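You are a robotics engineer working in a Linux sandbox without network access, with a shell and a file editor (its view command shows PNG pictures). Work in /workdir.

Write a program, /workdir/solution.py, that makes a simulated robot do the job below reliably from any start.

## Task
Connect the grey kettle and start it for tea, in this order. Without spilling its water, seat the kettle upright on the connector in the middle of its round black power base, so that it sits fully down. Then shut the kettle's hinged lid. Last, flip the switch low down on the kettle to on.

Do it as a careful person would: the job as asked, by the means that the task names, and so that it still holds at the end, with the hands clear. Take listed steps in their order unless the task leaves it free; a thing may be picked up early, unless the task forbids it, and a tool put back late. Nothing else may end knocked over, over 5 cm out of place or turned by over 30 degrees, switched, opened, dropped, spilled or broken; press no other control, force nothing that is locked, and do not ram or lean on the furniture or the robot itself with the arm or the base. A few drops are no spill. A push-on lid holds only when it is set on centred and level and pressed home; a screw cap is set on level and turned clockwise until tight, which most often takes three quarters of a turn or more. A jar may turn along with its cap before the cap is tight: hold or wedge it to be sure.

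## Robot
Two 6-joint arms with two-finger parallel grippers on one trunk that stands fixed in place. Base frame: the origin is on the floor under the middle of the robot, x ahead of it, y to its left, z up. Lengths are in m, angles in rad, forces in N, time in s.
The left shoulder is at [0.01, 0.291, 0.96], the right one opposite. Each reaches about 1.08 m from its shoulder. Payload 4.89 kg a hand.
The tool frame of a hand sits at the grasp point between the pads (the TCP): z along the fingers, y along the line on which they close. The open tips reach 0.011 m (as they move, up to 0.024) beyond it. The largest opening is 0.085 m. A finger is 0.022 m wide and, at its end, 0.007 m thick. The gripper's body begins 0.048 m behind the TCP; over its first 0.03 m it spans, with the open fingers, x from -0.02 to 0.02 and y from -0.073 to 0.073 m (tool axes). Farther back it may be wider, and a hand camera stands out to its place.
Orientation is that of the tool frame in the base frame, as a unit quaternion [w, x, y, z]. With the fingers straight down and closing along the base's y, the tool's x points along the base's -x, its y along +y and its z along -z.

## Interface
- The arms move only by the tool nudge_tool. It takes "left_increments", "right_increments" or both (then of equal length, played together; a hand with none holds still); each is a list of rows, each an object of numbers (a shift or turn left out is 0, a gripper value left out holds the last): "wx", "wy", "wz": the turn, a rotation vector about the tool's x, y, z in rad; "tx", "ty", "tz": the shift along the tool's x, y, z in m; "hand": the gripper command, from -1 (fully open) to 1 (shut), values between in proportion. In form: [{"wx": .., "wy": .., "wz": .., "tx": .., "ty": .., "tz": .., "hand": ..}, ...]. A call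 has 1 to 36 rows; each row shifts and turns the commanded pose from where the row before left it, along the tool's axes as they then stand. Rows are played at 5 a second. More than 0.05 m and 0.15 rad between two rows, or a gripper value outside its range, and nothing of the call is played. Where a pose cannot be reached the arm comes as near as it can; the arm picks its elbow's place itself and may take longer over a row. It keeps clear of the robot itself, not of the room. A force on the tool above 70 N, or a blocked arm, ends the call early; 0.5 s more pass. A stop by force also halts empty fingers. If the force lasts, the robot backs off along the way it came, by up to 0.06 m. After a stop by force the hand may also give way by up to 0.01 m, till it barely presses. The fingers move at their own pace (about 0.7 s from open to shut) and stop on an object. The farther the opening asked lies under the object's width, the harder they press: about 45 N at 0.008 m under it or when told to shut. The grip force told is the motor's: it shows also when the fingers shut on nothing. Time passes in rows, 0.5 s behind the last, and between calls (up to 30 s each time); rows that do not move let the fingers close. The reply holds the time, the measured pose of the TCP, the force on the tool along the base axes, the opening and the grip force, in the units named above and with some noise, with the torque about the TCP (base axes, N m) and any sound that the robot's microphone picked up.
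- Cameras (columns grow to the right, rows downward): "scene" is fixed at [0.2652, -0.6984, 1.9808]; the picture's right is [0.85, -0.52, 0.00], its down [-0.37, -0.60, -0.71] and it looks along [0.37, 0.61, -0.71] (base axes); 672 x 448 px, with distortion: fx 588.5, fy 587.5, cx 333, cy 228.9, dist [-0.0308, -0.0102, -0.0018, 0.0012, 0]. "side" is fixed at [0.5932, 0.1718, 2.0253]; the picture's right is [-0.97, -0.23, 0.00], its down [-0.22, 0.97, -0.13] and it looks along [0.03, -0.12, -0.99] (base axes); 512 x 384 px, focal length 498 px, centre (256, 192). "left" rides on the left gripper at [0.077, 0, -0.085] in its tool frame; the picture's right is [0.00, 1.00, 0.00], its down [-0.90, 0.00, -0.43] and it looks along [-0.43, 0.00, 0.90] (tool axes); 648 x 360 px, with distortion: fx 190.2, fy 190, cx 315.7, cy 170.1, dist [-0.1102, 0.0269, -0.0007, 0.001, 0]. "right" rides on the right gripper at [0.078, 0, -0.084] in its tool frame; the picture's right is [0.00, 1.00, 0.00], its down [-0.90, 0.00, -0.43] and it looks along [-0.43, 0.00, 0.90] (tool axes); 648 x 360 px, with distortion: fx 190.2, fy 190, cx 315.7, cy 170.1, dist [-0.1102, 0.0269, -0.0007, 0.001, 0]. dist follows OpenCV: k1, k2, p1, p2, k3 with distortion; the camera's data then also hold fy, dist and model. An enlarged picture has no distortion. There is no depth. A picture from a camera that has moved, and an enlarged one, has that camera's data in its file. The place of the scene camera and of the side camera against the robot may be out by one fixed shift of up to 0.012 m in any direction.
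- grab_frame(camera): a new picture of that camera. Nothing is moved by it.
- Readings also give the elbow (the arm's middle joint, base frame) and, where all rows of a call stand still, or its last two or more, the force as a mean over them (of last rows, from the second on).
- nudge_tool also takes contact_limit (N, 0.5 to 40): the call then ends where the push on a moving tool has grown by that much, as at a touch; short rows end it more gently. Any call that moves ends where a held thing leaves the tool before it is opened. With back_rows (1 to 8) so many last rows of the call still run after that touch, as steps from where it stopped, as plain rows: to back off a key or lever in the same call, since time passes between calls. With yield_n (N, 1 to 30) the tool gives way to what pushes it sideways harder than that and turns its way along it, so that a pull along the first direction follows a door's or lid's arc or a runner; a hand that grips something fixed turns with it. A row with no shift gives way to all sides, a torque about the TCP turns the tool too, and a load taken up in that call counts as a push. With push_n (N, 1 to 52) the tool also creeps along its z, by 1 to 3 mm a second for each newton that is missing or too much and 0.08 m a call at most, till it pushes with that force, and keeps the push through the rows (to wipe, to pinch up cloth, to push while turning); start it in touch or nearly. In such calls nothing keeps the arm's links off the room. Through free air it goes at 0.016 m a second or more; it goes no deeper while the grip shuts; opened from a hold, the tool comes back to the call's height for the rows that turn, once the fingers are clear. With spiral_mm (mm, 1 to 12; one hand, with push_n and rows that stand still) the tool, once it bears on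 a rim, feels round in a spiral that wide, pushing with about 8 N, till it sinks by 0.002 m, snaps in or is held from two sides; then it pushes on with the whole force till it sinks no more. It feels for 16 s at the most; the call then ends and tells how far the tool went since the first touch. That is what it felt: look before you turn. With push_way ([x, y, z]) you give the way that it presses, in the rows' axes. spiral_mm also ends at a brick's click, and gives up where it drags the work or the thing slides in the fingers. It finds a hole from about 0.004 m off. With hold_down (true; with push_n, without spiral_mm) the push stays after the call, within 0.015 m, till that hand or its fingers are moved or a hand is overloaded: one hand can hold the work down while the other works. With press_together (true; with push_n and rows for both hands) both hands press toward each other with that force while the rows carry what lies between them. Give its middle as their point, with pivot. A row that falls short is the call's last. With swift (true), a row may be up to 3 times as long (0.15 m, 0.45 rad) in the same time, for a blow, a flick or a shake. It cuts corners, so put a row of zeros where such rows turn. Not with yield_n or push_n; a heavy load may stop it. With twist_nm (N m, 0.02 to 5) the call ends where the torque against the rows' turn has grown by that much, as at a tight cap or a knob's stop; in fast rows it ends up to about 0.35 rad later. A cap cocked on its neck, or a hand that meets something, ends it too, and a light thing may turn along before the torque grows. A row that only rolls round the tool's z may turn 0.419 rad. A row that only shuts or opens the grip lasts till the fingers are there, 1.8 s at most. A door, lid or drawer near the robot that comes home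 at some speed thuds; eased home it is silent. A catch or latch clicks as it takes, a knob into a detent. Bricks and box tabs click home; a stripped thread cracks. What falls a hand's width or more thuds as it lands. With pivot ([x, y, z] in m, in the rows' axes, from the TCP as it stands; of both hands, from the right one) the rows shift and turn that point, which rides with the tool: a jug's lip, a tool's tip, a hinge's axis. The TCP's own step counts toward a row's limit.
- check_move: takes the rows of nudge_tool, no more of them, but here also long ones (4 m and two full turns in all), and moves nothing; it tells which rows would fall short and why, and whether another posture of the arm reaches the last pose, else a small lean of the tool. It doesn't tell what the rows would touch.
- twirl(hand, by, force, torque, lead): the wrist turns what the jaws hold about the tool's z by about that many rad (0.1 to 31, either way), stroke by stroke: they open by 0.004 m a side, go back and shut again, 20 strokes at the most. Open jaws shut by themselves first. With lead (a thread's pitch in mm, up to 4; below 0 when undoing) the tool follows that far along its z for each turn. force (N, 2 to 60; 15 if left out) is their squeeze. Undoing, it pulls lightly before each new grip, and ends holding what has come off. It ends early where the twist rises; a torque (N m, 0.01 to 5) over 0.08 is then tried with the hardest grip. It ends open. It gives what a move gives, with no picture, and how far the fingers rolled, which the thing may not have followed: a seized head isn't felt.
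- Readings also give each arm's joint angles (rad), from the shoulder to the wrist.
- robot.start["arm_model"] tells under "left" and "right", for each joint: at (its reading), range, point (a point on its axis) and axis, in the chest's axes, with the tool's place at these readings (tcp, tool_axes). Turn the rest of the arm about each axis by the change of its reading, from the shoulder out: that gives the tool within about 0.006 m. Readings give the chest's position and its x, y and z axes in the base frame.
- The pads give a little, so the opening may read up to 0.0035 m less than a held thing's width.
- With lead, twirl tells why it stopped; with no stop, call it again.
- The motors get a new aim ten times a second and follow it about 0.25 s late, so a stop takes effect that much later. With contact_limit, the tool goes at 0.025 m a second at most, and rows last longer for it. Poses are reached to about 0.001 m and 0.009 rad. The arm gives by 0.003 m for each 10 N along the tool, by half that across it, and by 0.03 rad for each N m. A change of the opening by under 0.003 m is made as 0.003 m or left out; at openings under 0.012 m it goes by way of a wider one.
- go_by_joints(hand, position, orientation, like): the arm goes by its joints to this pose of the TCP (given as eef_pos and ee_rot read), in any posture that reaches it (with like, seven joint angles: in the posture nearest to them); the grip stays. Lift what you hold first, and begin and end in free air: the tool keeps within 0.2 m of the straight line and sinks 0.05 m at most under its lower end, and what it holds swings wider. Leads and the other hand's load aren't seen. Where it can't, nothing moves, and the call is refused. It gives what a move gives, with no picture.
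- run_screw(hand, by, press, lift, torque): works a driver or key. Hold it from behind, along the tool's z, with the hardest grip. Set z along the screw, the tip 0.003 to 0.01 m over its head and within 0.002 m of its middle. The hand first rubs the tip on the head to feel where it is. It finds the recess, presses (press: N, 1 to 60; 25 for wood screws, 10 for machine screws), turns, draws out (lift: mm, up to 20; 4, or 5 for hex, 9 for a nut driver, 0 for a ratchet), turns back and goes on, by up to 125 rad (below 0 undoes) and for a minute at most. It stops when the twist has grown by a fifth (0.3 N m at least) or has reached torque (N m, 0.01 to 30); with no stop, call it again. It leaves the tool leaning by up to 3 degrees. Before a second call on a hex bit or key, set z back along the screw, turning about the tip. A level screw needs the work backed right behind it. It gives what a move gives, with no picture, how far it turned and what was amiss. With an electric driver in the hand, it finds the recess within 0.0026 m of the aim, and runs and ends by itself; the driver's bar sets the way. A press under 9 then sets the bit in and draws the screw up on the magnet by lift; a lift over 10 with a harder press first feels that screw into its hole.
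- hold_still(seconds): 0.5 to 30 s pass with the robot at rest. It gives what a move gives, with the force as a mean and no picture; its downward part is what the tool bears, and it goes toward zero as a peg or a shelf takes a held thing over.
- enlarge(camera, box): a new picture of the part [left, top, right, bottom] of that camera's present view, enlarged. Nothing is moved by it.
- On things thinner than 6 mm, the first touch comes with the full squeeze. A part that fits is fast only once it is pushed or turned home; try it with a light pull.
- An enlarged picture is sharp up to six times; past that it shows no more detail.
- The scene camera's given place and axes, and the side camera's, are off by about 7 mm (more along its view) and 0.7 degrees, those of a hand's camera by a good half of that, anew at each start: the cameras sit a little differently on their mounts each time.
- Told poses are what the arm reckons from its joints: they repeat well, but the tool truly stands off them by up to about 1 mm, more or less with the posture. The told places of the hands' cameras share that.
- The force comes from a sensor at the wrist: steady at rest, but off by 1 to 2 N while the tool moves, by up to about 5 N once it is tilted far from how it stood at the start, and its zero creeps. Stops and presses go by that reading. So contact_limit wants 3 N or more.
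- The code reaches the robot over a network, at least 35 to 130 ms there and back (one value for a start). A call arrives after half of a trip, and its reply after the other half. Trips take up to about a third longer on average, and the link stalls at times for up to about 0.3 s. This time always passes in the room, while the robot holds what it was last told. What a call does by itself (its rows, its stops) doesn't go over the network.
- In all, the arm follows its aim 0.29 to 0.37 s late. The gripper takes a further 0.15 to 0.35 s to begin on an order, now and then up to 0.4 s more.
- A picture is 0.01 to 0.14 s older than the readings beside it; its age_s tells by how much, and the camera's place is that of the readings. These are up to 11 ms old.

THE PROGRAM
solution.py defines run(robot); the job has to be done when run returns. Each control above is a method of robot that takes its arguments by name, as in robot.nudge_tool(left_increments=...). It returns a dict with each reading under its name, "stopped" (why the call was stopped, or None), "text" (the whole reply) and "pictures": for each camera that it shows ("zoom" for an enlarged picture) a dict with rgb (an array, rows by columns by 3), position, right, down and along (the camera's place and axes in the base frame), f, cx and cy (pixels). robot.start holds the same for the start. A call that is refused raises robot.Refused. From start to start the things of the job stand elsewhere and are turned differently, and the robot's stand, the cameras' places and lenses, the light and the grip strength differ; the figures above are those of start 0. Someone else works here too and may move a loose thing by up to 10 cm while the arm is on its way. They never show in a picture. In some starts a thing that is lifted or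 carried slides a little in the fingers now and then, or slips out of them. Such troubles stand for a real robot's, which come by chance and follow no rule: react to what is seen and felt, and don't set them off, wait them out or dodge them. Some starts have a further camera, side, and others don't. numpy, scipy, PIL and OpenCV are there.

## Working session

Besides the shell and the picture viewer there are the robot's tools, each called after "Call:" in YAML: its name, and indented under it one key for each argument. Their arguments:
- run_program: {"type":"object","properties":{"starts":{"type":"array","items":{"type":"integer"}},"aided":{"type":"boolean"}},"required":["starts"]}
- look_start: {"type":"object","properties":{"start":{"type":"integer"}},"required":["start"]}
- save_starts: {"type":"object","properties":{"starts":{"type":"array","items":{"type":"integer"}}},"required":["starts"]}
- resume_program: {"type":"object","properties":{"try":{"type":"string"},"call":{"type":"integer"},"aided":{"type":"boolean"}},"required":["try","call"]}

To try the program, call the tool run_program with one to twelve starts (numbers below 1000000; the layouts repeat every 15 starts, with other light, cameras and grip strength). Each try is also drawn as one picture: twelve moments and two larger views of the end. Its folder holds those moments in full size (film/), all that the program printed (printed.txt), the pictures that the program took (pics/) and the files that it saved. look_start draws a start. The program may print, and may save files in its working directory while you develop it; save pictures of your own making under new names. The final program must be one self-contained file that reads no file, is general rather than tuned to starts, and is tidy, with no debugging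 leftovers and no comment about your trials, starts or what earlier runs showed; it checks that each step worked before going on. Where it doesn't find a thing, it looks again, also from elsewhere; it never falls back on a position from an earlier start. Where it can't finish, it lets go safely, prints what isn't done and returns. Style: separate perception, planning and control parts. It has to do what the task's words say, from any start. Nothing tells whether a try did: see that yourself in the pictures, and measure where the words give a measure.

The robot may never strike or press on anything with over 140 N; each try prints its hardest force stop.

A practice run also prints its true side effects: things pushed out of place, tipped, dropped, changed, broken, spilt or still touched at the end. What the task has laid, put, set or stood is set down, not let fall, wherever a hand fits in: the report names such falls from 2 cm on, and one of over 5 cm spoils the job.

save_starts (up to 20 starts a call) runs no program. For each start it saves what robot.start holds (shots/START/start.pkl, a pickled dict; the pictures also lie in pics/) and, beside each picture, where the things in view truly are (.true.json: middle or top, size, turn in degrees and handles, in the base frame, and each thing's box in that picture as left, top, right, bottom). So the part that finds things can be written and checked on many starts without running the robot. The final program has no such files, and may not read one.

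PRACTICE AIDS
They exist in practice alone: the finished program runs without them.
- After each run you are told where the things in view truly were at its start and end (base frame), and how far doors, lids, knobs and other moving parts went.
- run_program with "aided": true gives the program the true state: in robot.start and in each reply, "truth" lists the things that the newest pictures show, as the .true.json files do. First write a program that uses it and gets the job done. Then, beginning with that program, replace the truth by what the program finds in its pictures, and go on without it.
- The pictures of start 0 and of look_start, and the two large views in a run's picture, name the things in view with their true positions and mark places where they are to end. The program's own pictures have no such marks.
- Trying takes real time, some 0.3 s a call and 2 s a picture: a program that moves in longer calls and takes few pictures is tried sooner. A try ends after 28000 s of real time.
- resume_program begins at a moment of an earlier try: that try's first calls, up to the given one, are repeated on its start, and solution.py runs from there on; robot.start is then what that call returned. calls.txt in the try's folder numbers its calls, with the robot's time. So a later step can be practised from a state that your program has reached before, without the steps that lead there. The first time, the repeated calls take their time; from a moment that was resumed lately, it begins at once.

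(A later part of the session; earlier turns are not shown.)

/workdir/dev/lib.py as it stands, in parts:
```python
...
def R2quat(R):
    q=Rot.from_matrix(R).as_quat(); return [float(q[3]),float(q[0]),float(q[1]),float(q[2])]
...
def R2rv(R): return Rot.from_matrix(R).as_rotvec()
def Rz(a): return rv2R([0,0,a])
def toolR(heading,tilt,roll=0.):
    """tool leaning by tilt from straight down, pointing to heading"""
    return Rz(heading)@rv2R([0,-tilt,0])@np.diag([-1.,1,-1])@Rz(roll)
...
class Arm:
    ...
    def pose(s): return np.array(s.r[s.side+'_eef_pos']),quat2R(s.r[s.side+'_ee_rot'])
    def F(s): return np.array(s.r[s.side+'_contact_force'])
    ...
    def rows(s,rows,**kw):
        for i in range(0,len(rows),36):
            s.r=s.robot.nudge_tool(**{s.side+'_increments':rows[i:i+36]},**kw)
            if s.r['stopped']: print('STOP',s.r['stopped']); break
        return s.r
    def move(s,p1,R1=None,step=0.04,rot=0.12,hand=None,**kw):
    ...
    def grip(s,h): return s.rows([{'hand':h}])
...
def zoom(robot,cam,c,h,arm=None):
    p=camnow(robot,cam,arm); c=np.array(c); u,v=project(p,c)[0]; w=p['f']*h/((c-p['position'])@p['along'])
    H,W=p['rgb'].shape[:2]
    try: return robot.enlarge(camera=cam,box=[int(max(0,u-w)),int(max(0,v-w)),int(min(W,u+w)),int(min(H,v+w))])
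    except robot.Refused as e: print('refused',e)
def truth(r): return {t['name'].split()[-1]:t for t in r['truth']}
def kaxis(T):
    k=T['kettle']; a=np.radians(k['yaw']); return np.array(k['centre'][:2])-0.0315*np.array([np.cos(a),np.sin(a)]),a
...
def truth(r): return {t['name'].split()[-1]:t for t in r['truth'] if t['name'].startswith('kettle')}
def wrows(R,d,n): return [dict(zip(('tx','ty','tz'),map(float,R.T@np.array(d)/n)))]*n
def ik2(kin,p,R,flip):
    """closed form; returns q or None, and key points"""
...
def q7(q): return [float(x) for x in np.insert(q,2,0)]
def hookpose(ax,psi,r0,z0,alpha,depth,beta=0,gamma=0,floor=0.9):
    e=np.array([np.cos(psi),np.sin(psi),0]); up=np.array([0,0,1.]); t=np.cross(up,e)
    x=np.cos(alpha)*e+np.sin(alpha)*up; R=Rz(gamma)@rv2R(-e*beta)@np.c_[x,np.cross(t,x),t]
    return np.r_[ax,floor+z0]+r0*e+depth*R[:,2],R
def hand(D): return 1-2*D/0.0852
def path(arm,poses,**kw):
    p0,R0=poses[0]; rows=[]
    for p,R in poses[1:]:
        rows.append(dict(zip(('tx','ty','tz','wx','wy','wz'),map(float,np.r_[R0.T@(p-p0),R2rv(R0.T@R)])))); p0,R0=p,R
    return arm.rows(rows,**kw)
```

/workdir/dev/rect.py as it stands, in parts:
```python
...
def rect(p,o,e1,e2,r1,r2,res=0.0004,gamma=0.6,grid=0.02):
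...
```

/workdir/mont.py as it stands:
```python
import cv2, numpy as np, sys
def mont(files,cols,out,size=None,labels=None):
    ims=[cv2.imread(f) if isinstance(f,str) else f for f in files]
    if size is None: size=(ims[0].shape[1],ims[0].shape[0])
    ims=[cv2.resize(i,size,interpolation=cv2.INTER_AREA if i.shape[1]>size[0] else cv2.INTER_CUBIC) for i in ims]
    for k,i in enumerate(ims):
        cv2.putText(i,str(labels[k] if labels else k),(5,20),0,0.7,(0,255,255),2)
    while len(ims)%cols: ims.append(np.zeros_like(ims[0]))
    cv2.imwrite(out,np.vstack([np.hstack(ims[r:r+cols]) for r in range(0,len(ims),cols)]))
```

View /workdir/view/a.png

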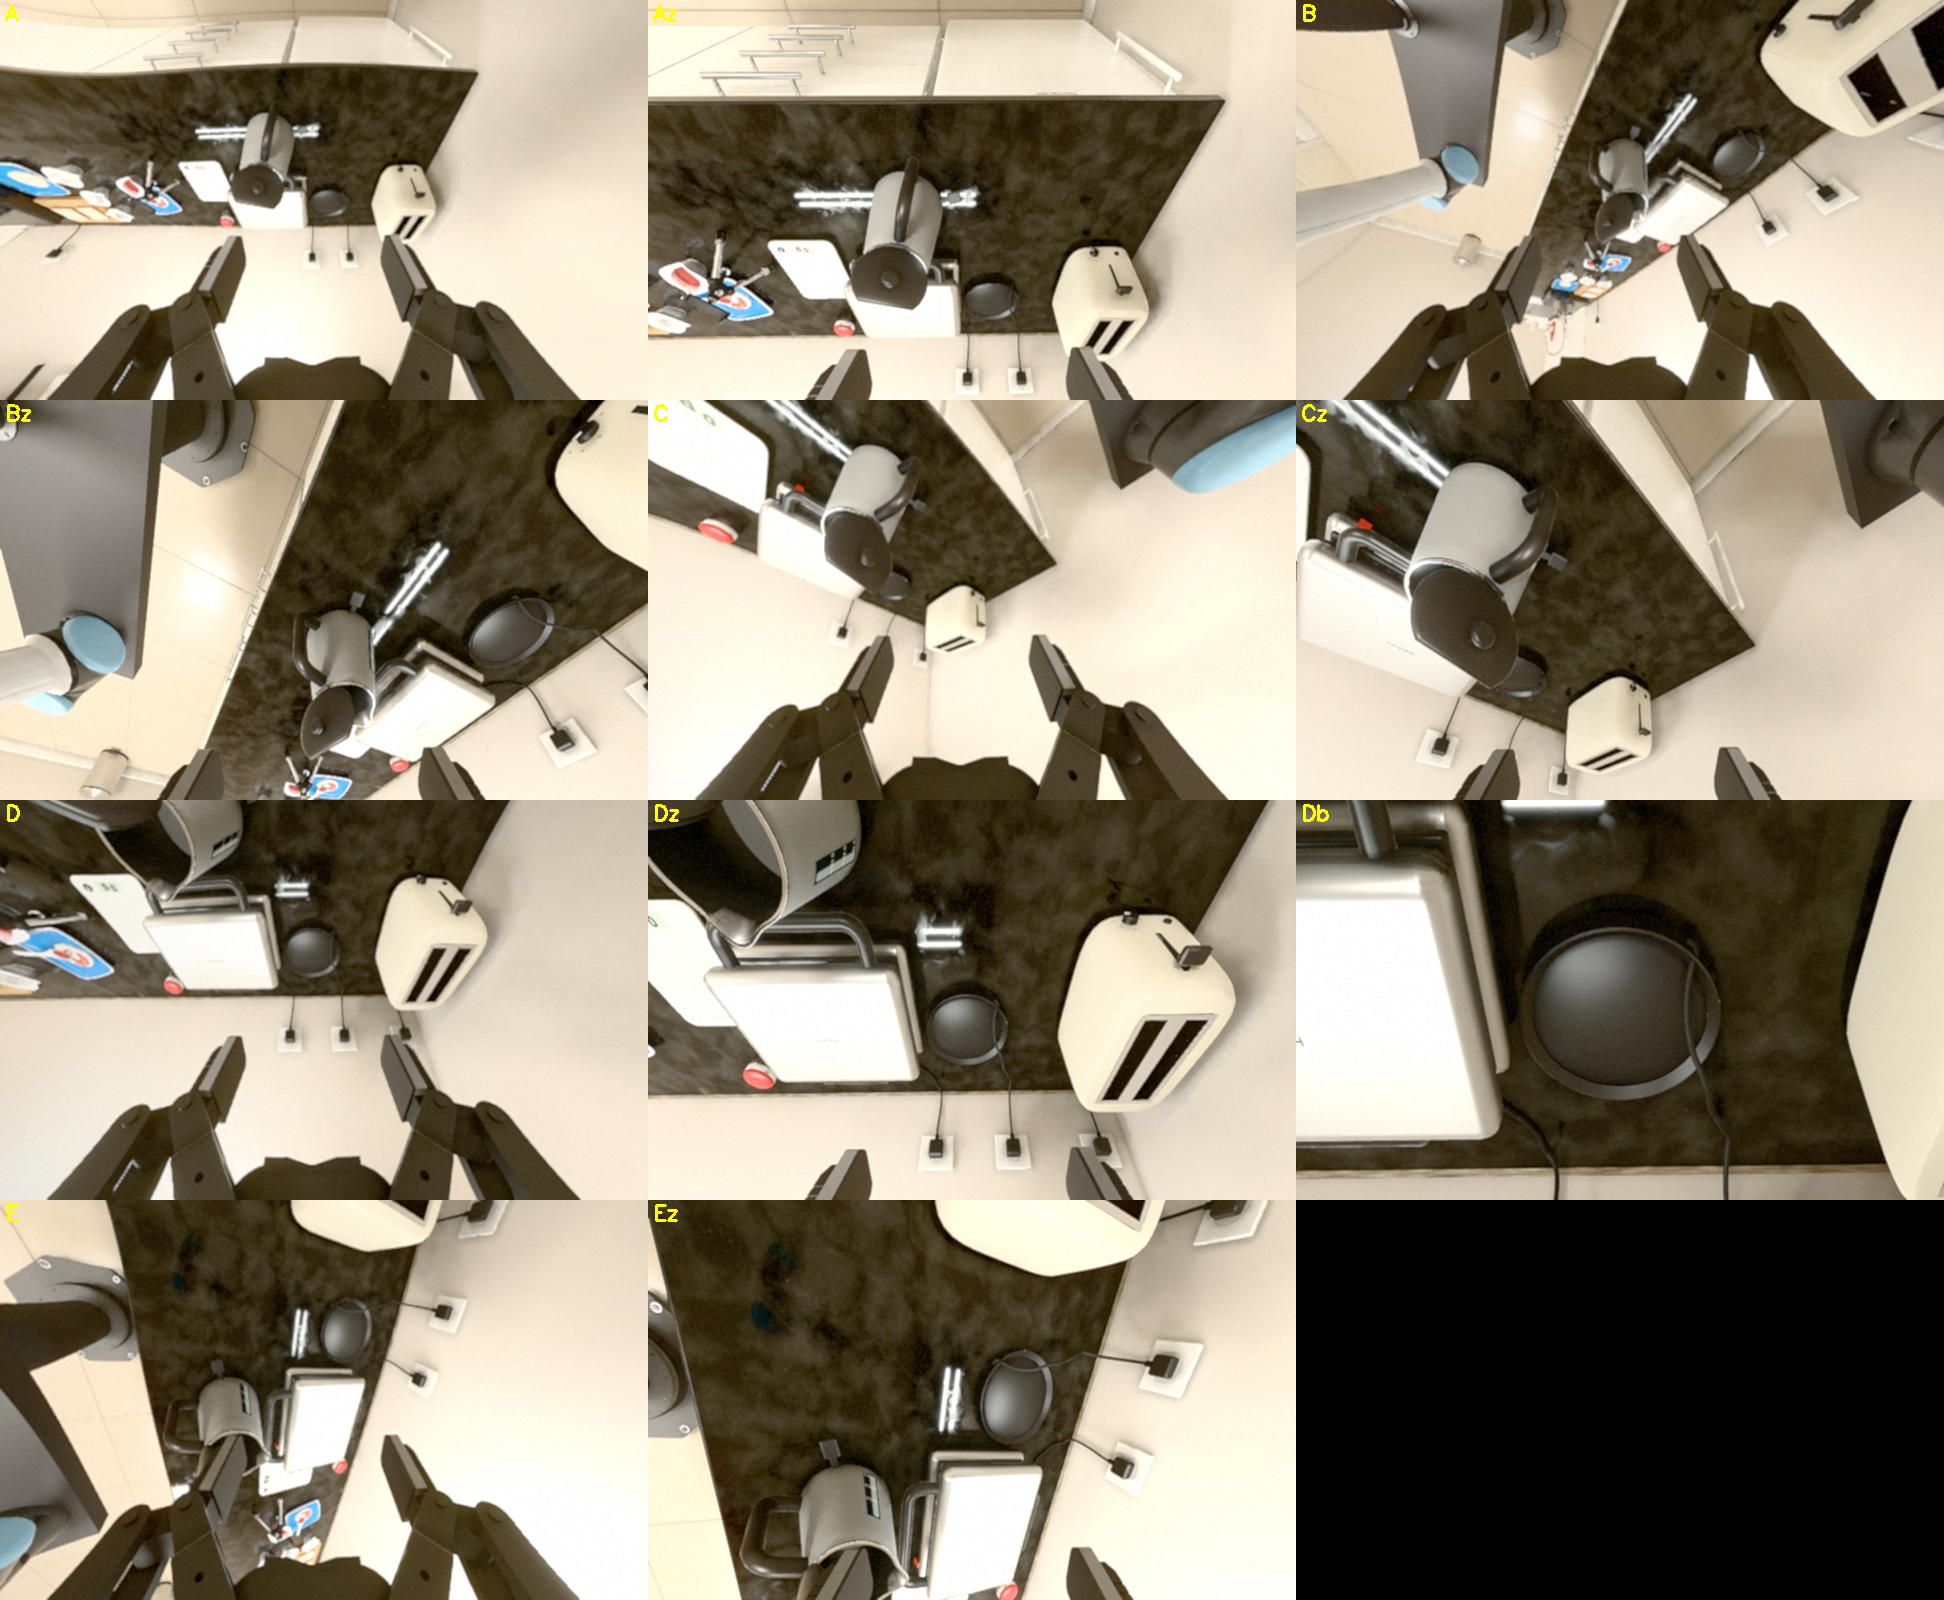

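Call:
run_program:
  starts: [26,28,29]
  aided: true

```text
start 26: the program ran to its end; ended at 17 s after 17 calls; force stops 0; side effects: none; picture: runs/013_start26/film.png
truly, at the start (base frame, m): kettle middle [0.484, 0.008, 0.998], turned 179.0 degrees; kettle base middle [0.74, 0.217, 0.911], turned -94.0 degrees; kettle lid middle [0.462, 0.007, 1.156], turned to 82.0 degrees (shut 0.0, open 82.0); kettle switch middle [0.462, 0.105, 0.922], turned to 0.0 degrees (shut 0.0, open 14.0)
truly, at the end (base frame, m): kettle middle [0.484, 0.008, 0.998], turned 179.0 degrees; kettle base middle [0.74, 0.217, 0.911], turned -94.0 degrees; kettle lid middle [0.462, 0.007, 1.156], turned to 82.0 degrees (shut 0.0, open 82.0); kettle switch middle [0.462, 0.105, 0.922], turned to 0.0 degrees (shut 0.0, open 14.0); toaster lever middle [0.761, 0.48, 1.026], slid to -0.0 (shut 0.0, open 0.076)
truly, parts that move: kettle lid turns from 0 (shut) to 82 (open) degrees: 82 at the start, 82 to 82 on the way, 82 at the end; kettle switch turns from 0 (shut) to 14 (open) degrees: 0 at the start, 0 to 0 on the way, 0 at the end; toaster lever slides from 0 (shut) to 76 (open) mm: -0 at the start, -0 to -0 on the way, -0 at the end; sandwich press lid turns from 0 (shut) to 100 (open) degrees: -0 at the start, -0 to -0 on the way, -0 at the end

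start 28: the program ran to its end; ended at 15 s after 17 calls; force stops 0; side effects: none; picture: runs/013_start28/film.png
truly, at the start (base frame, m): kettle middle [0.529, -0.047, 0.998], turned 61.0 degrees; kettle base middle [0.925, 0.19, 0.911], turned 66.0 degrees; kettle lid middle [0.539, -0.028, 1.156], turned to 82.0 degrees (shut 0.0, open 82.0); kettle switch middle [0.625, -0.073, 0.922], turned to 0.0 degrees (shut 0.0, open 14.0)
truly, at the end (base frame, m): kettle middle [0.529, -0.047, 0.998], turned 61.0 degrees; kettle base middle [0.925, 0.19, 0.911], turned 66.0 degrees; kettle lid middle [0.539, -0.028, 1.156], turned to 82.0 degrees (shut 0.0, open 82.0); kettle switch middle [0.625, -0.073, 0.922], turned to 0.0 degrees (shut 0.0, open 14.0); toaster lever middle [0.811, 0.48, 1.026], slid to -0.0 (shut 0.0, open 0.076)
truly, parts that move: kettle lid turns from 0 (shut) to 82 (open) degrees: 82 at the start, 82 to 82 on the way, 82 at the end; kettle switch turns from 0 (shut) to 14 (open) degrees: 0 at the start, 0 to 0 on the way, 0 at the end; toaster lever slides from 0 (shut) to 76 (open) mm: -0 at the start, -0 to -0 on the way, -0 at the end

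start 29: the program ran to its end; ended at 17 s after 17 calls; force stops 0; side effects: none; picture: runs/013_start29/film.png
truly, at the start (base frame, m): kettle middle [0.552, 0.118, 0.998], turned -121.0 degrees; kettle base middle [0.91, 0.262, 0.911], turned 6.0 degrees; kettle lid middle [0.541, 0.099, 1.156], turned to 82.0 degrees (shut 0.0, open 82.0); kettle switch middle [0.457, 0.147, 0.922], turned to 0.0 degrees (shut 0.0, open 14.0)
truly, at the end (base frame, m): kettle middle [0.552, 0.118, 0.998], turned -121.0 degrees; kettle base middle [0.91, 0.262, 0.911], turned 6.0 degrees; kettle lid middle [0.541, 0.099, 1.156], turned to 82.0 degrees (shut 0.0, open 82.0); kettle switch middle [0.457, 0.147, 0.922], turned to 0.0 degrees (shut 0.0, open 14.0); toaster lever middle [0.811, 0.48, 1.026], slid to -0.0 (shut 0.0, open 0.076)
truly, parts that move: kettle lid turns from 0 (shut) to 82 (open) degrees: 82 at the start, 82 to 82 on the way, 82 at the end; kettle switch turns from 0 (shut) to 14 (open) degrees: 0 at the start, 0 to 0 on the way, 0 at the end; toaster lever slides from 0 (shut) to 76 (open) mm: -0 at the start, -0 to -0 on the way, -0 at the end
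```

```bash
cd /workdir/dev; cat > ds.py <<'EOF'
from lib import *
import glob,json
def survey(i):
    f=sorted(glob.glob(f'../runs/01[23]_start{15+i}/data.pkl'))[-1]
    d={x['tag']:x for x in pickle.load(open(f,'rb'))}
    T={}
    for x in d.values():
        for t in x['truth']: T[t['name']]=t
    return d,T
EOF
python - <<'EOF'
from ds import *
from rect import rect
import sys; sys.path.append('..')
from mont import mont
ims=[]
for i in range(15):
    d,T=survey(i)
    ims.append(rect(d['D']['pic'],[0,0,0.92],[1,0,0],[0,1,0],(0.45,1.25),(-0.1,0.7),res=0.0016,grid=0.1))
    print(i,{k:(v['centre'],v.get('size'),v.get('yaw')) for k,v in T.items() if not k.startswith('kettle')})
mont(ims,4,'../view/a.png')
EOF
```

```text
0 {}
1 {'toaster lever': ([0.811, 0.48, 1.026], None, None)}
2 {'toaster lever': ([0.811, 0.48, 1.026], None, None)}
3 {'toaster lever': ([0.761, 0.48, 1.026], None, None), 'sandwich press lid': ([0.793, -0.06, 0.993], None, None)}
4 {'toaster lever': ([0.811, 0.48, 1.026], None, None)}
5 {'sandwich press lid': ([0.793, -0.01, 0.993], None, None)}
6 {'toaster lever': ([0.811, 0.48, 1.026], None, None)}
7 {'toaster lever': ([0.761, 0.48, 1.026], None, None), 'sandwich press lid': ([0.793, -0.06, 0.993], None, None)}
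8 {}
9 {'toaster lever': ([0.761, 0.48, 1.026], None, None), 'sandwich press lid': ([0.793, -0.06, 0.993], None, None)}
10 {'toaster lever': ([0.811, 0.48, 1.026], None, None)}
11 {'toaster lever': ([0.761, 0.48, 1.026], None, None), 'sandwich press lid': ([0.793, -0.06, 0.993], None, None)}
12 {}
13 {'toaster lever': ([0.811, 0.48, 1.026], None, None)}
14 {'toaster lever': ([0.811, 0.48, 1.026], None, None)}
```

View /workdir/view/a.png

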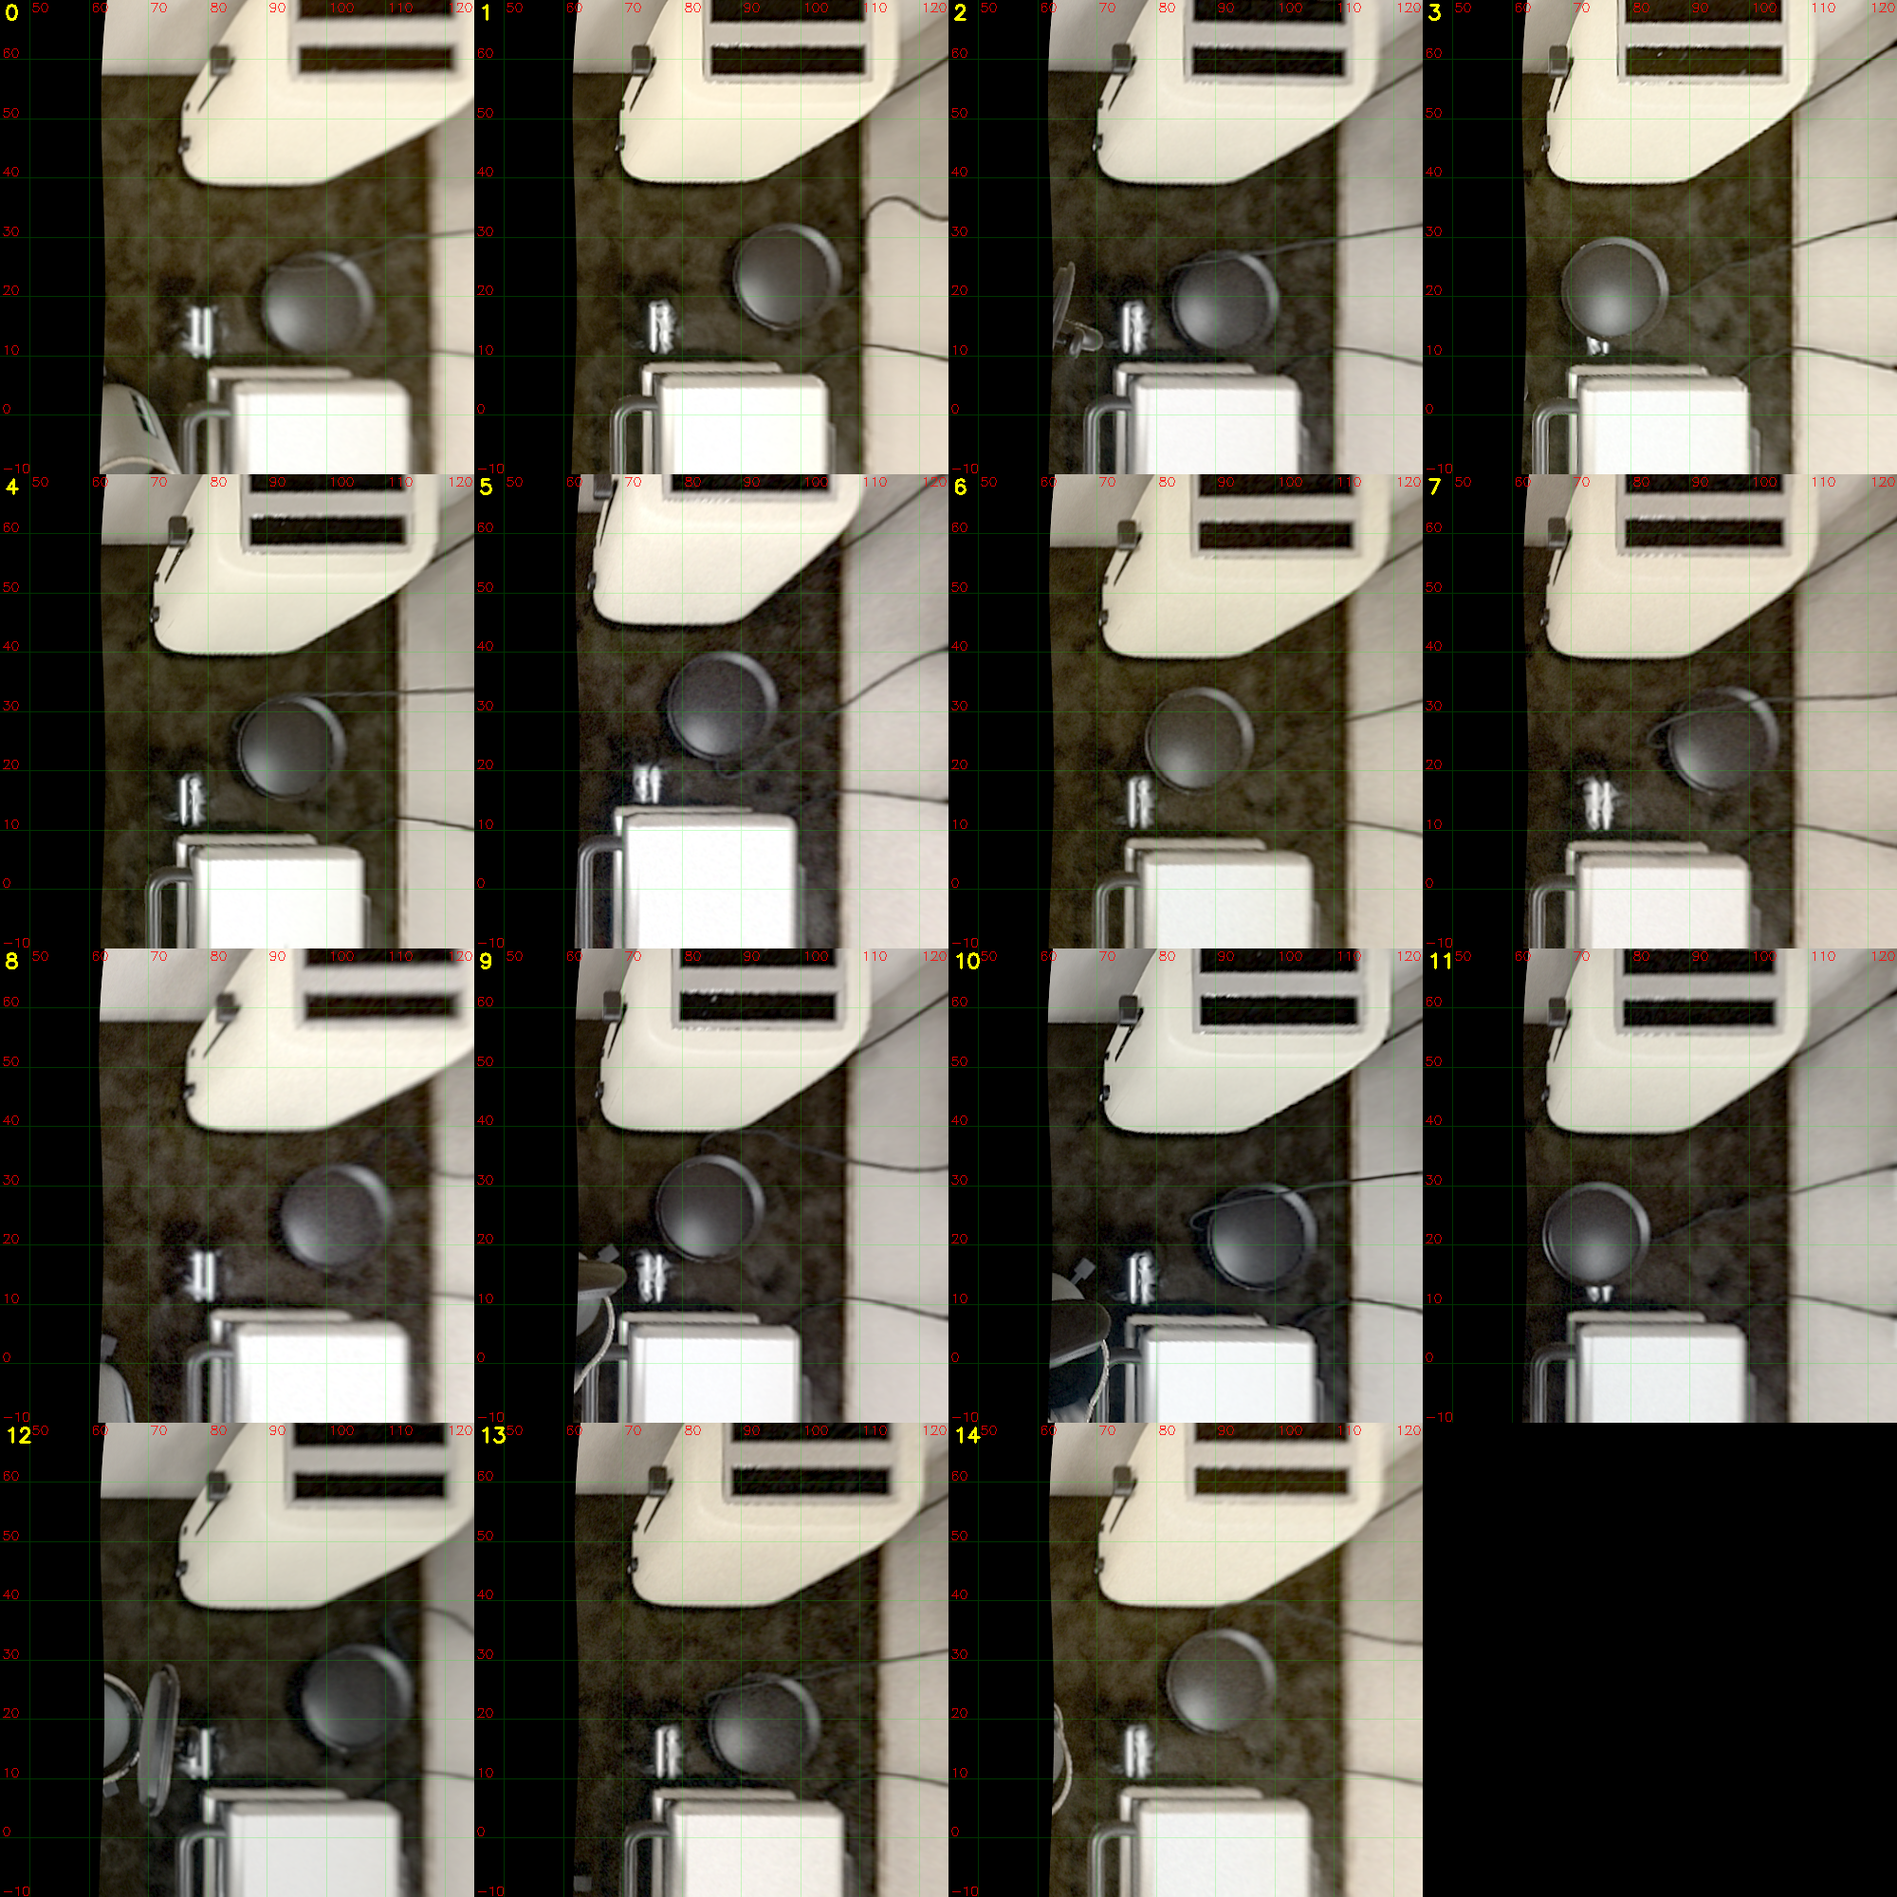

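```bash
cd /workdir/dev; cat >> lib.py <<'EOF'
rad=np.radians
def kpose(T):
    """kettle pose from the truth's points"""
    A=[[0.0315,0,0.098],[0.1248,0,0.113]];B=[T['kettle']['centre'],T['kettle']['handles'][0]]
    if 'lid' in T: A.append([0.0615,0,0.199]);B.append(T['lid']['pivot'])
    if 'switch' in T: A.append([0.036,-0.0624,0.022]);B.append(T['switch']['pivot'])
    A=np.array(A);B=np.array(B)
    if len(A)<3 : R=Rz(rad(T['kettle']['yaw']))
    else: R=Rot.align_vectors(B-B.mean(0),A-A.mean(0))[0].as_matrix()
    return B.mean(0)-R@A.mean(0),R
def kstr(K):
    p,R=K; psi=np.arctan2(R[1,0],R[0,0]); up=Rz(-psi)@R[:,2]
    return f"[{p[0]:.4f} {p[1]:.4f} {p[2]:.4f}] y{np.degrees(psi):.1f} nose{-np.degrees(up[0]):.1f} side{np.degrees(up[1]):.1f}"
def hk(K,r0,z0,al,depth,beta):
    p,R=hookpose([0,0],0,r0,z0,rad(al),depth,rad(beta),floor=0); return K[0]+K[1]@p,K[1]@R
EOF
cat > e4.py <<'EOF'
def run(robot):
    L=Arm(robot,'left'); Rr=Arm(robot,'right'); data=[]; TT={}
    def T():
        TT.update(truth(L.r)); return TT
    def snap(tag,cam='left',c=None,h=0.2):
        r=robot.grab_frame(camera=cam) if c is None else zoom(robot,cam,c,h,L if cam=='left' else None)
        TT.update(truth(r)); data.append(dict(tag=tag,pic=r['pictures'][cam if c is None else 'zoom'],truth=dict(TT),pose=L.pose())); pickle.dump(data,open('data.pkl','wb'))
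    def K(): return kpose(T())
    def st(tag): print(f"{tag:8s}",kstr(K()),'lid',TT['lid']['now'],'sw',TT.get('switch',{}).get('now'),'F',L.F().round(1),'T',L.T().round(2),L.r.get('sound',''))
    Rr.move([0.3,-0.4,1.35]); L.r=Rr.r
    L.move([0.68,0.2,1.34],toolR(0,rad(25))); snap('D'); L.move([0.36,0.08,1.36],toolR(0,rad(20))); snap('A'); snap('S','scene')
    B=np.array(TT['base']['centre']); ax,yaw=kaxis(TT); yaw%=2*np.pi
    if yaw>rad(345): yaw-=2*np.pi
    pin=lambda a,up=0:(np.r_[ax,0.9+0.172+up]+0.118*np.array([np.cos(a),np.sin(a),0]),toolR(a+np.pi,rad(18)))
    n=int(abs(yaw-np.pi)/0.12)+8; p0=L.pose()[0]; g,R=pin(yaw)
    path(L,[(p0+(g+[0,0,0.25]-p0)*s,toolR((yaw-np.pi)*s,rad(20-2*s))) for s in np.linspace(0,1,n)])
    L.move(g-0.12*R[:,2],R,hand=-0.3); snap('prepinch'); L.move(g,R,step=0.02); L.grip(1)
    path(L,[pin(a) for a in np.linspace(yaw,rad(225),int(abs(rad(225)-yaw)/0.12)+2)]); L.grip(-0.3); L.rows([{'tz':-0.04}]*3); snap('turned'); st('turned')
    L.move(L.pose()[0]+[0,0,0.1]); L.move([0.36,0.05,1.32],toolR(0,0))
    beta=10; k=K(); p,R=hk(k,0.1215,0.115,50,-0.10,beta); p=p+[0,0,0.27]
    L.r=robot.go_by_joints(hand='left',position=list(map(float,p)),orientation=R2quat(R),like=q7(ik2(L.kin,p,R,1)))
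    L.move(*hk(k,0.125,0.125,60,-0.10,beta),hand=hand(0.07)); snap('prehook')
    L.move(*hk(k,0.125,0.125,60,0.004,beta),step=0.02); st('in'); L.grip(hand(0.062)); L.move(*hk(k,0.1215,0.128,44,0.004,beta),step=0.004,rot=0.05); st('closed')
    p0,R0=L.pose(); L.rows(wrows(R0,[0,0,0.04],6)); st('lift'); snap('hang')
    p1,R1=L.pose(); print('sag',p1-p0-[0,0,0.04],R2rv(R1@R0.T)); k=K(); print('hang',k[1].T@(p1-k[0]),np.degrees(R2rv(k[1].T@R1@hk((np.zeros(3),np.eye(3)),0,0,44,0,beta)[1].T)))
    def goto(pos,psi,**kw):
        k=K(); p,R=L.pose(); D=Rz(psi)@k[1].T; L.move(np.array(pos)+D@(p-k[0]),D@R,**kw)
    room=B[1]-0.095; psi=-np.pi+np.clip(np.arcsin(min(1,(room-0.025)/0.14)),rad(28),rad(52))
    goto([k[0][0],k[0][1],0.94],rad(-135),step=0.005); st('level')
    goto([k[0][0]-0.01,B[1]+0.01,0.94],rad(-135),step=0.02); st('lane')
    goto([B[0]-0.1,B[1]+0.005,0.94],psi,step=0.02); st('near'); goto([B[0],B[1],0.94],psi,step=0.015); st('over'); snap('over')
    offs=[(0.006,0),(0,0.01),(-0.014,0),(0,0)] if B[0]<0.8 else [(0,0)]
    for dx,dy in offs:
        goto([B[0]+dx,B[1]+dy,0.93],psi,step=0.005); st('aim'); R=L.pose()[1]
        for i in range(6):
            L.rows(wrows(R,[0,0,-0.004],1)); 
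            if i>=2: st(f' dn{L.pose()[0][2]:.4f}')
        if (dx,dy)!=(0,0): L.rows(wrows(R,[0,0,0.024],4))
    k=K(); L.move(*hk(k,0.127,0.133,62,0.004,beta),step=0.004,rot=0.05); st('free')
    L.move(*hk(k,0.130,0.135,62,-0.04,beta),step=0.015); st('out'); snap('out')
    L.move(L.pose()[0]+[-0.10,-0.03,0.03]); snap('back'); L.move([0.45,0.1,1.3])
    p,R=np.array([0.45,0.1,1.32]),toolR(0,rad(30))
    L.r=robot.go_by_joints(hand='left',position=list(map(float,p)),orientation=R2quat(R),like=q7(ik2(L.kin,p,R,0))); L.grip(1)
    L.move(B+[-0.28,0,0.36],toolR(0,rad(45))); snap('seated',c=B+[0,0,0.12],h=0.25); st('seated')
    k=K(); R=toolR(0,rad(52)); tip=lambda x,R:k[0]+k[1]@np.array(x)-R@np.array([0.011,0,0.0235])
    L.move(tip([0.12,0,0.30],R),R)
    for r in (0.07,0.05,0.04,0.03,0.02): L.move(tip([r,0,0.30],R),step=0.01); st(f'lid{r}')
    L.move(B+[-0.28,0,0.36],toolR(0,rad(45))); snap('ajar',c=B+[0,0,0.12],h=0.25)
    L.move(tip([-0.015,0,0.25],R),R); L.move(tip([-0.015,0,0.231],R),step=0.005)
    for i in range(9): L.rows(wrows(R,[0,0,-0.002],1)); st(f' p{L.pose()[0][2]:.4f}')
    L.rows(wrows(R,[0,0,0.05],3)); st('lid'); L.move(B+[-0.28,0,0.36],toolR(0,rad(45))); snap('shut',c=B+[0,0,0.12],h=0.25)
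    k=K(); a=np.arctan2(k[1][1,0],k[1][0,0])-rad(60); R=toolR(a+np.pi,rad(30)); s=0.114*np.array([0.5,-0.866,0])
    L.move(tip(s+[0,0,0.25],R)-[0.05,0,0],R); L.move(tip(s+[0,0,0.1],R),R); snap('sw0'); L.move(tip(s+[0,0,0.034],R),step=0.01)
    for i in range(10): L.rows(wrows(R,[0,0,-0.002],1)); st(f' s{L.pose()[0][2]:.4f}')
    L.move(tip(s+[0,0,0.1],R),R); snap('sw1'); st('on'); L.move(tip(s+[0,0,0.25],R)-[0.05,0,0],R); L.move(B+[-0.28,0,0.36],toolR(0,rad(45))); snap('on',c=B+[0,0,0.12],h=0.25); st('end')
EOF
cat lib.py e4.py > ../solution.py
```

```text
(no output)
```

Call:
run_program:
  starts: [41]
  aided: true

```text
start 41: the program ran to its end; ended at 142 s after 112 calls; force stops 0; side effects: none; picture: runs/014_start41/film.png
truly, at the start (base frame, m): kettle middle [0.484, 0.008, 0.998], turned 179.0 degrees; kettle base middle [0.74, 0.217, 0.911], turned -94.0 degrees; kettle lid middle [0.462, 0.007, 1.156], turned to 82.0 degrees (shut 0.0, open 82.0); kettle switch middle [0.462, 0.105, 0.922], turned to 0.0 degrees (shut 0.0, open 14.0)
truly, at the end (base frame, m): kettle middle [0.717, 0.197, 1.014], turned -135.0 degrees; kettle base middle [0.739, 0.217, 0.911], turned -95.0 degrees; kettle lid middle [0.737, 0.217, 1.115], turned to -0.0 degrees (shut 0.0, open 82.0); kettle switch middle [0.633, 0.248, 0.929], turned to 14.0 degrees (shut 0.0, open 14.0); toaster browning dial middle [0.652, 0.45, 0.938], turned to 100.0 degrees (shut 0.0, open 250.0)
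truly, parts that move: kettle lid turns from 0 (shut) to 82 (open) degrees: 82 at the start, -0 to 82 on the way, -0 at the end; kettle switch turns from 0 (shut) to 14 (open) degrees: 0 at the start, 0 to 14 on the way, 14 at the end; toaster lever slides from 0 (shut) to 76 (open) mm: -0 at the start, -0 to -0 on the way, -0 at the end; sandwich press lid turns from 0 (shut) to 100 (open) degrees: -0 at the start, -0 to -0 on the way, -0 at the end; sandwich press switch turns from -7 (shut) to 7 (open) degrees: -7 at the start, -7 to -7 on the way, -7 at the end; kitchen scale tare button slides from 0 (shut) to 2 (open) mm: -0 at the start, -0 to -0 on the way, -0 at the end; top drawer slides from 0 (shut) to 475 (open) mm: 0 at the start, 0 to 0 on the way, 0 at the end; toaster browning dial turns from 0 (shut) to 250 (open) degrees: 100 at the start, 100 to 100 on the way, 100 at the end
.7 -0.7] T [-0.07 -0.19  0.08] 
 p1.1694 [0.7394 0.2192 0.9160] y-135.1 nose0.0 side-0.0 lid 2.5 sw 0.0 F [0.6 1.5 3.7] T [-0.08 -0.19  0.04] 
 p1.1685 [0.7394 0.2192 0.9160] y-135.1 nose0.0 side-0.0 lid 2.1 sw 0.0 F [1.4 1.6 7.1] T [-0.06 -0.24  0.05] 
 p1.1681 [0.7394 0.2192 0.9160] y-135.1 nose0.0 side-0.0 lid 1.9 sw 0.0 F [1.6 1.5 9. ] T [-0.06 -0.28  0.06] 
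 p1.1663 [0.7394 0.2192 0.9160] y-135.1 nose0.0 side-0.0 lid 0.2 sw 0.0 F [3.1 1.9 9.5] T [ 0.01 -0.3   0.14] 
 p1.1659 [0.7394 0.2192 0.9160] y-135.1 nose0.0 side-0.0 lid -0.0 sw 0.0 F [ 2.3  3.2 11.1] T [ 0.04 -0.31  0.14] 
 p1.1658 [0.7394 0.2192 0.9160] y-135.1 nose0.0 side-0.0 lid -0.0 sw 0.0 F [ 2.9  3.1 15.3] T [ 0.04 -0.34  0.16] 
 p1.1655 [0.7387 0.2194 0.9158] y-134.9 nose0.2 side0.1 lid -0.0 sw 0.0 F [ 2.8  2.8 18.4] T [ 0.06 -0.44  0.21] 
 p1.1653 [0.7387 0.2194 0.9158] y-134.9 nose0.2 side0.1 lid -0.0 sw 0.0 F [ 4.   2.9 21.9] T [ 0.04 -0.5   0.2 ] 
 p1.1652 [0.7387 0.2194 0.9158] y-134.9 nose0.2 side0.1 lid -0.0 sw 0.0 F [ 4.8  2.7 25.5] T [ 0.06 -0.63  0.21] 
lid      [0.7387 0.2194 0.9158] y-134.9 nose0.2 side0.1 lid -0.0 sw 0.0 F [-0.7  0.8 -1. ] T [-0.05 -0.22  0.06] 
 s0.9735 [0.7387 0.2194 0.9158] y-134.9 nose0.2 side0.1 lid -0.0 sw 0.0 F [0.3 0.2 0.2] T [0.01 0.02 0.08] 
 s0.9714 [0.7387 0.2194 0.9158] y-134.9 nose0.2 side0.1 lid -0.0 sw 0.0 F [ 0.4 -0.4  0.4] T [0.08 0.05 0.11] 
 s0.9693 [0.7387 0.2194 0.9158] y-134.9 nose0.2 side0.1 lid -0.0 sw 0.0 F [ 0.3 -0.2  0.5] T [0.08 0.05 0.11] 
 s0.9676 [0.7387 0.2194 0.9158] y-134.9 nose0.2 side0.1 lid -0.0 sw 0.0 F [ 0.1 -0.2  0.3] T [0.06 0.02 0.11] 
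 s0.9672 [0.7387 0.2194 0.9158] y-134.9 nose0.2 side0.1 lid -0.0 sw 0.4 F [-0.2 -0.5  3.7] T [ 0.1  -0.04  0.14] 
 s0.9666 [0.7387 0.2194 0.9158] y-134.9 nose0.2 side0.1 lid -0.0 sw 0.9 F [-0.1  0.   6.8] T [ 0.07 -0.01  0.11] 
 s0.9614 [0.7387 0.2194 0.9158] y-134.9 nose0.2 side0.1 lid -0.0 sw 14.0 F [0.5 0.  0.4] T [0.03 0.06 0.09] 
 s0.9595 [0.7387 0.2194 0.9158] y-134.9 nose0.2 side0.1 lid -0.0 sw 14.0 F [0.4 0.3 0. ] T [-0.02  0.03  0.06] 
 s0.9578 [0.7387 0.2194 0.9158] y-134.9 nose0.2 side0.1 lid -0.0 sw 14.0 F [0.6 0.2 0.4] T [0.01 0.07 0.07] 
 s0.9571 [0.7387 0.2194 0.9158] y-134.9 nose0.2 side0.1 lid -0.0 sw 14.0 F [0.2 0.2 3.3] T [-0.01  0.04  0.06] 
on       [0.7387 0.2194 0.9158] y-134.9 nose0.2 side0.1 lid -0.0 sw 14.0 F [ 0.5  0.  -0.2] T [0.02 0.03 0.05] 
end      [0.7387 0.2194 0.9158] y-134.9 nose0.2 side0.1 lid -0.0 sw 14.0 F [-0.3  0.7 -1.1] T [-0.06 -0.17  0.06]
```

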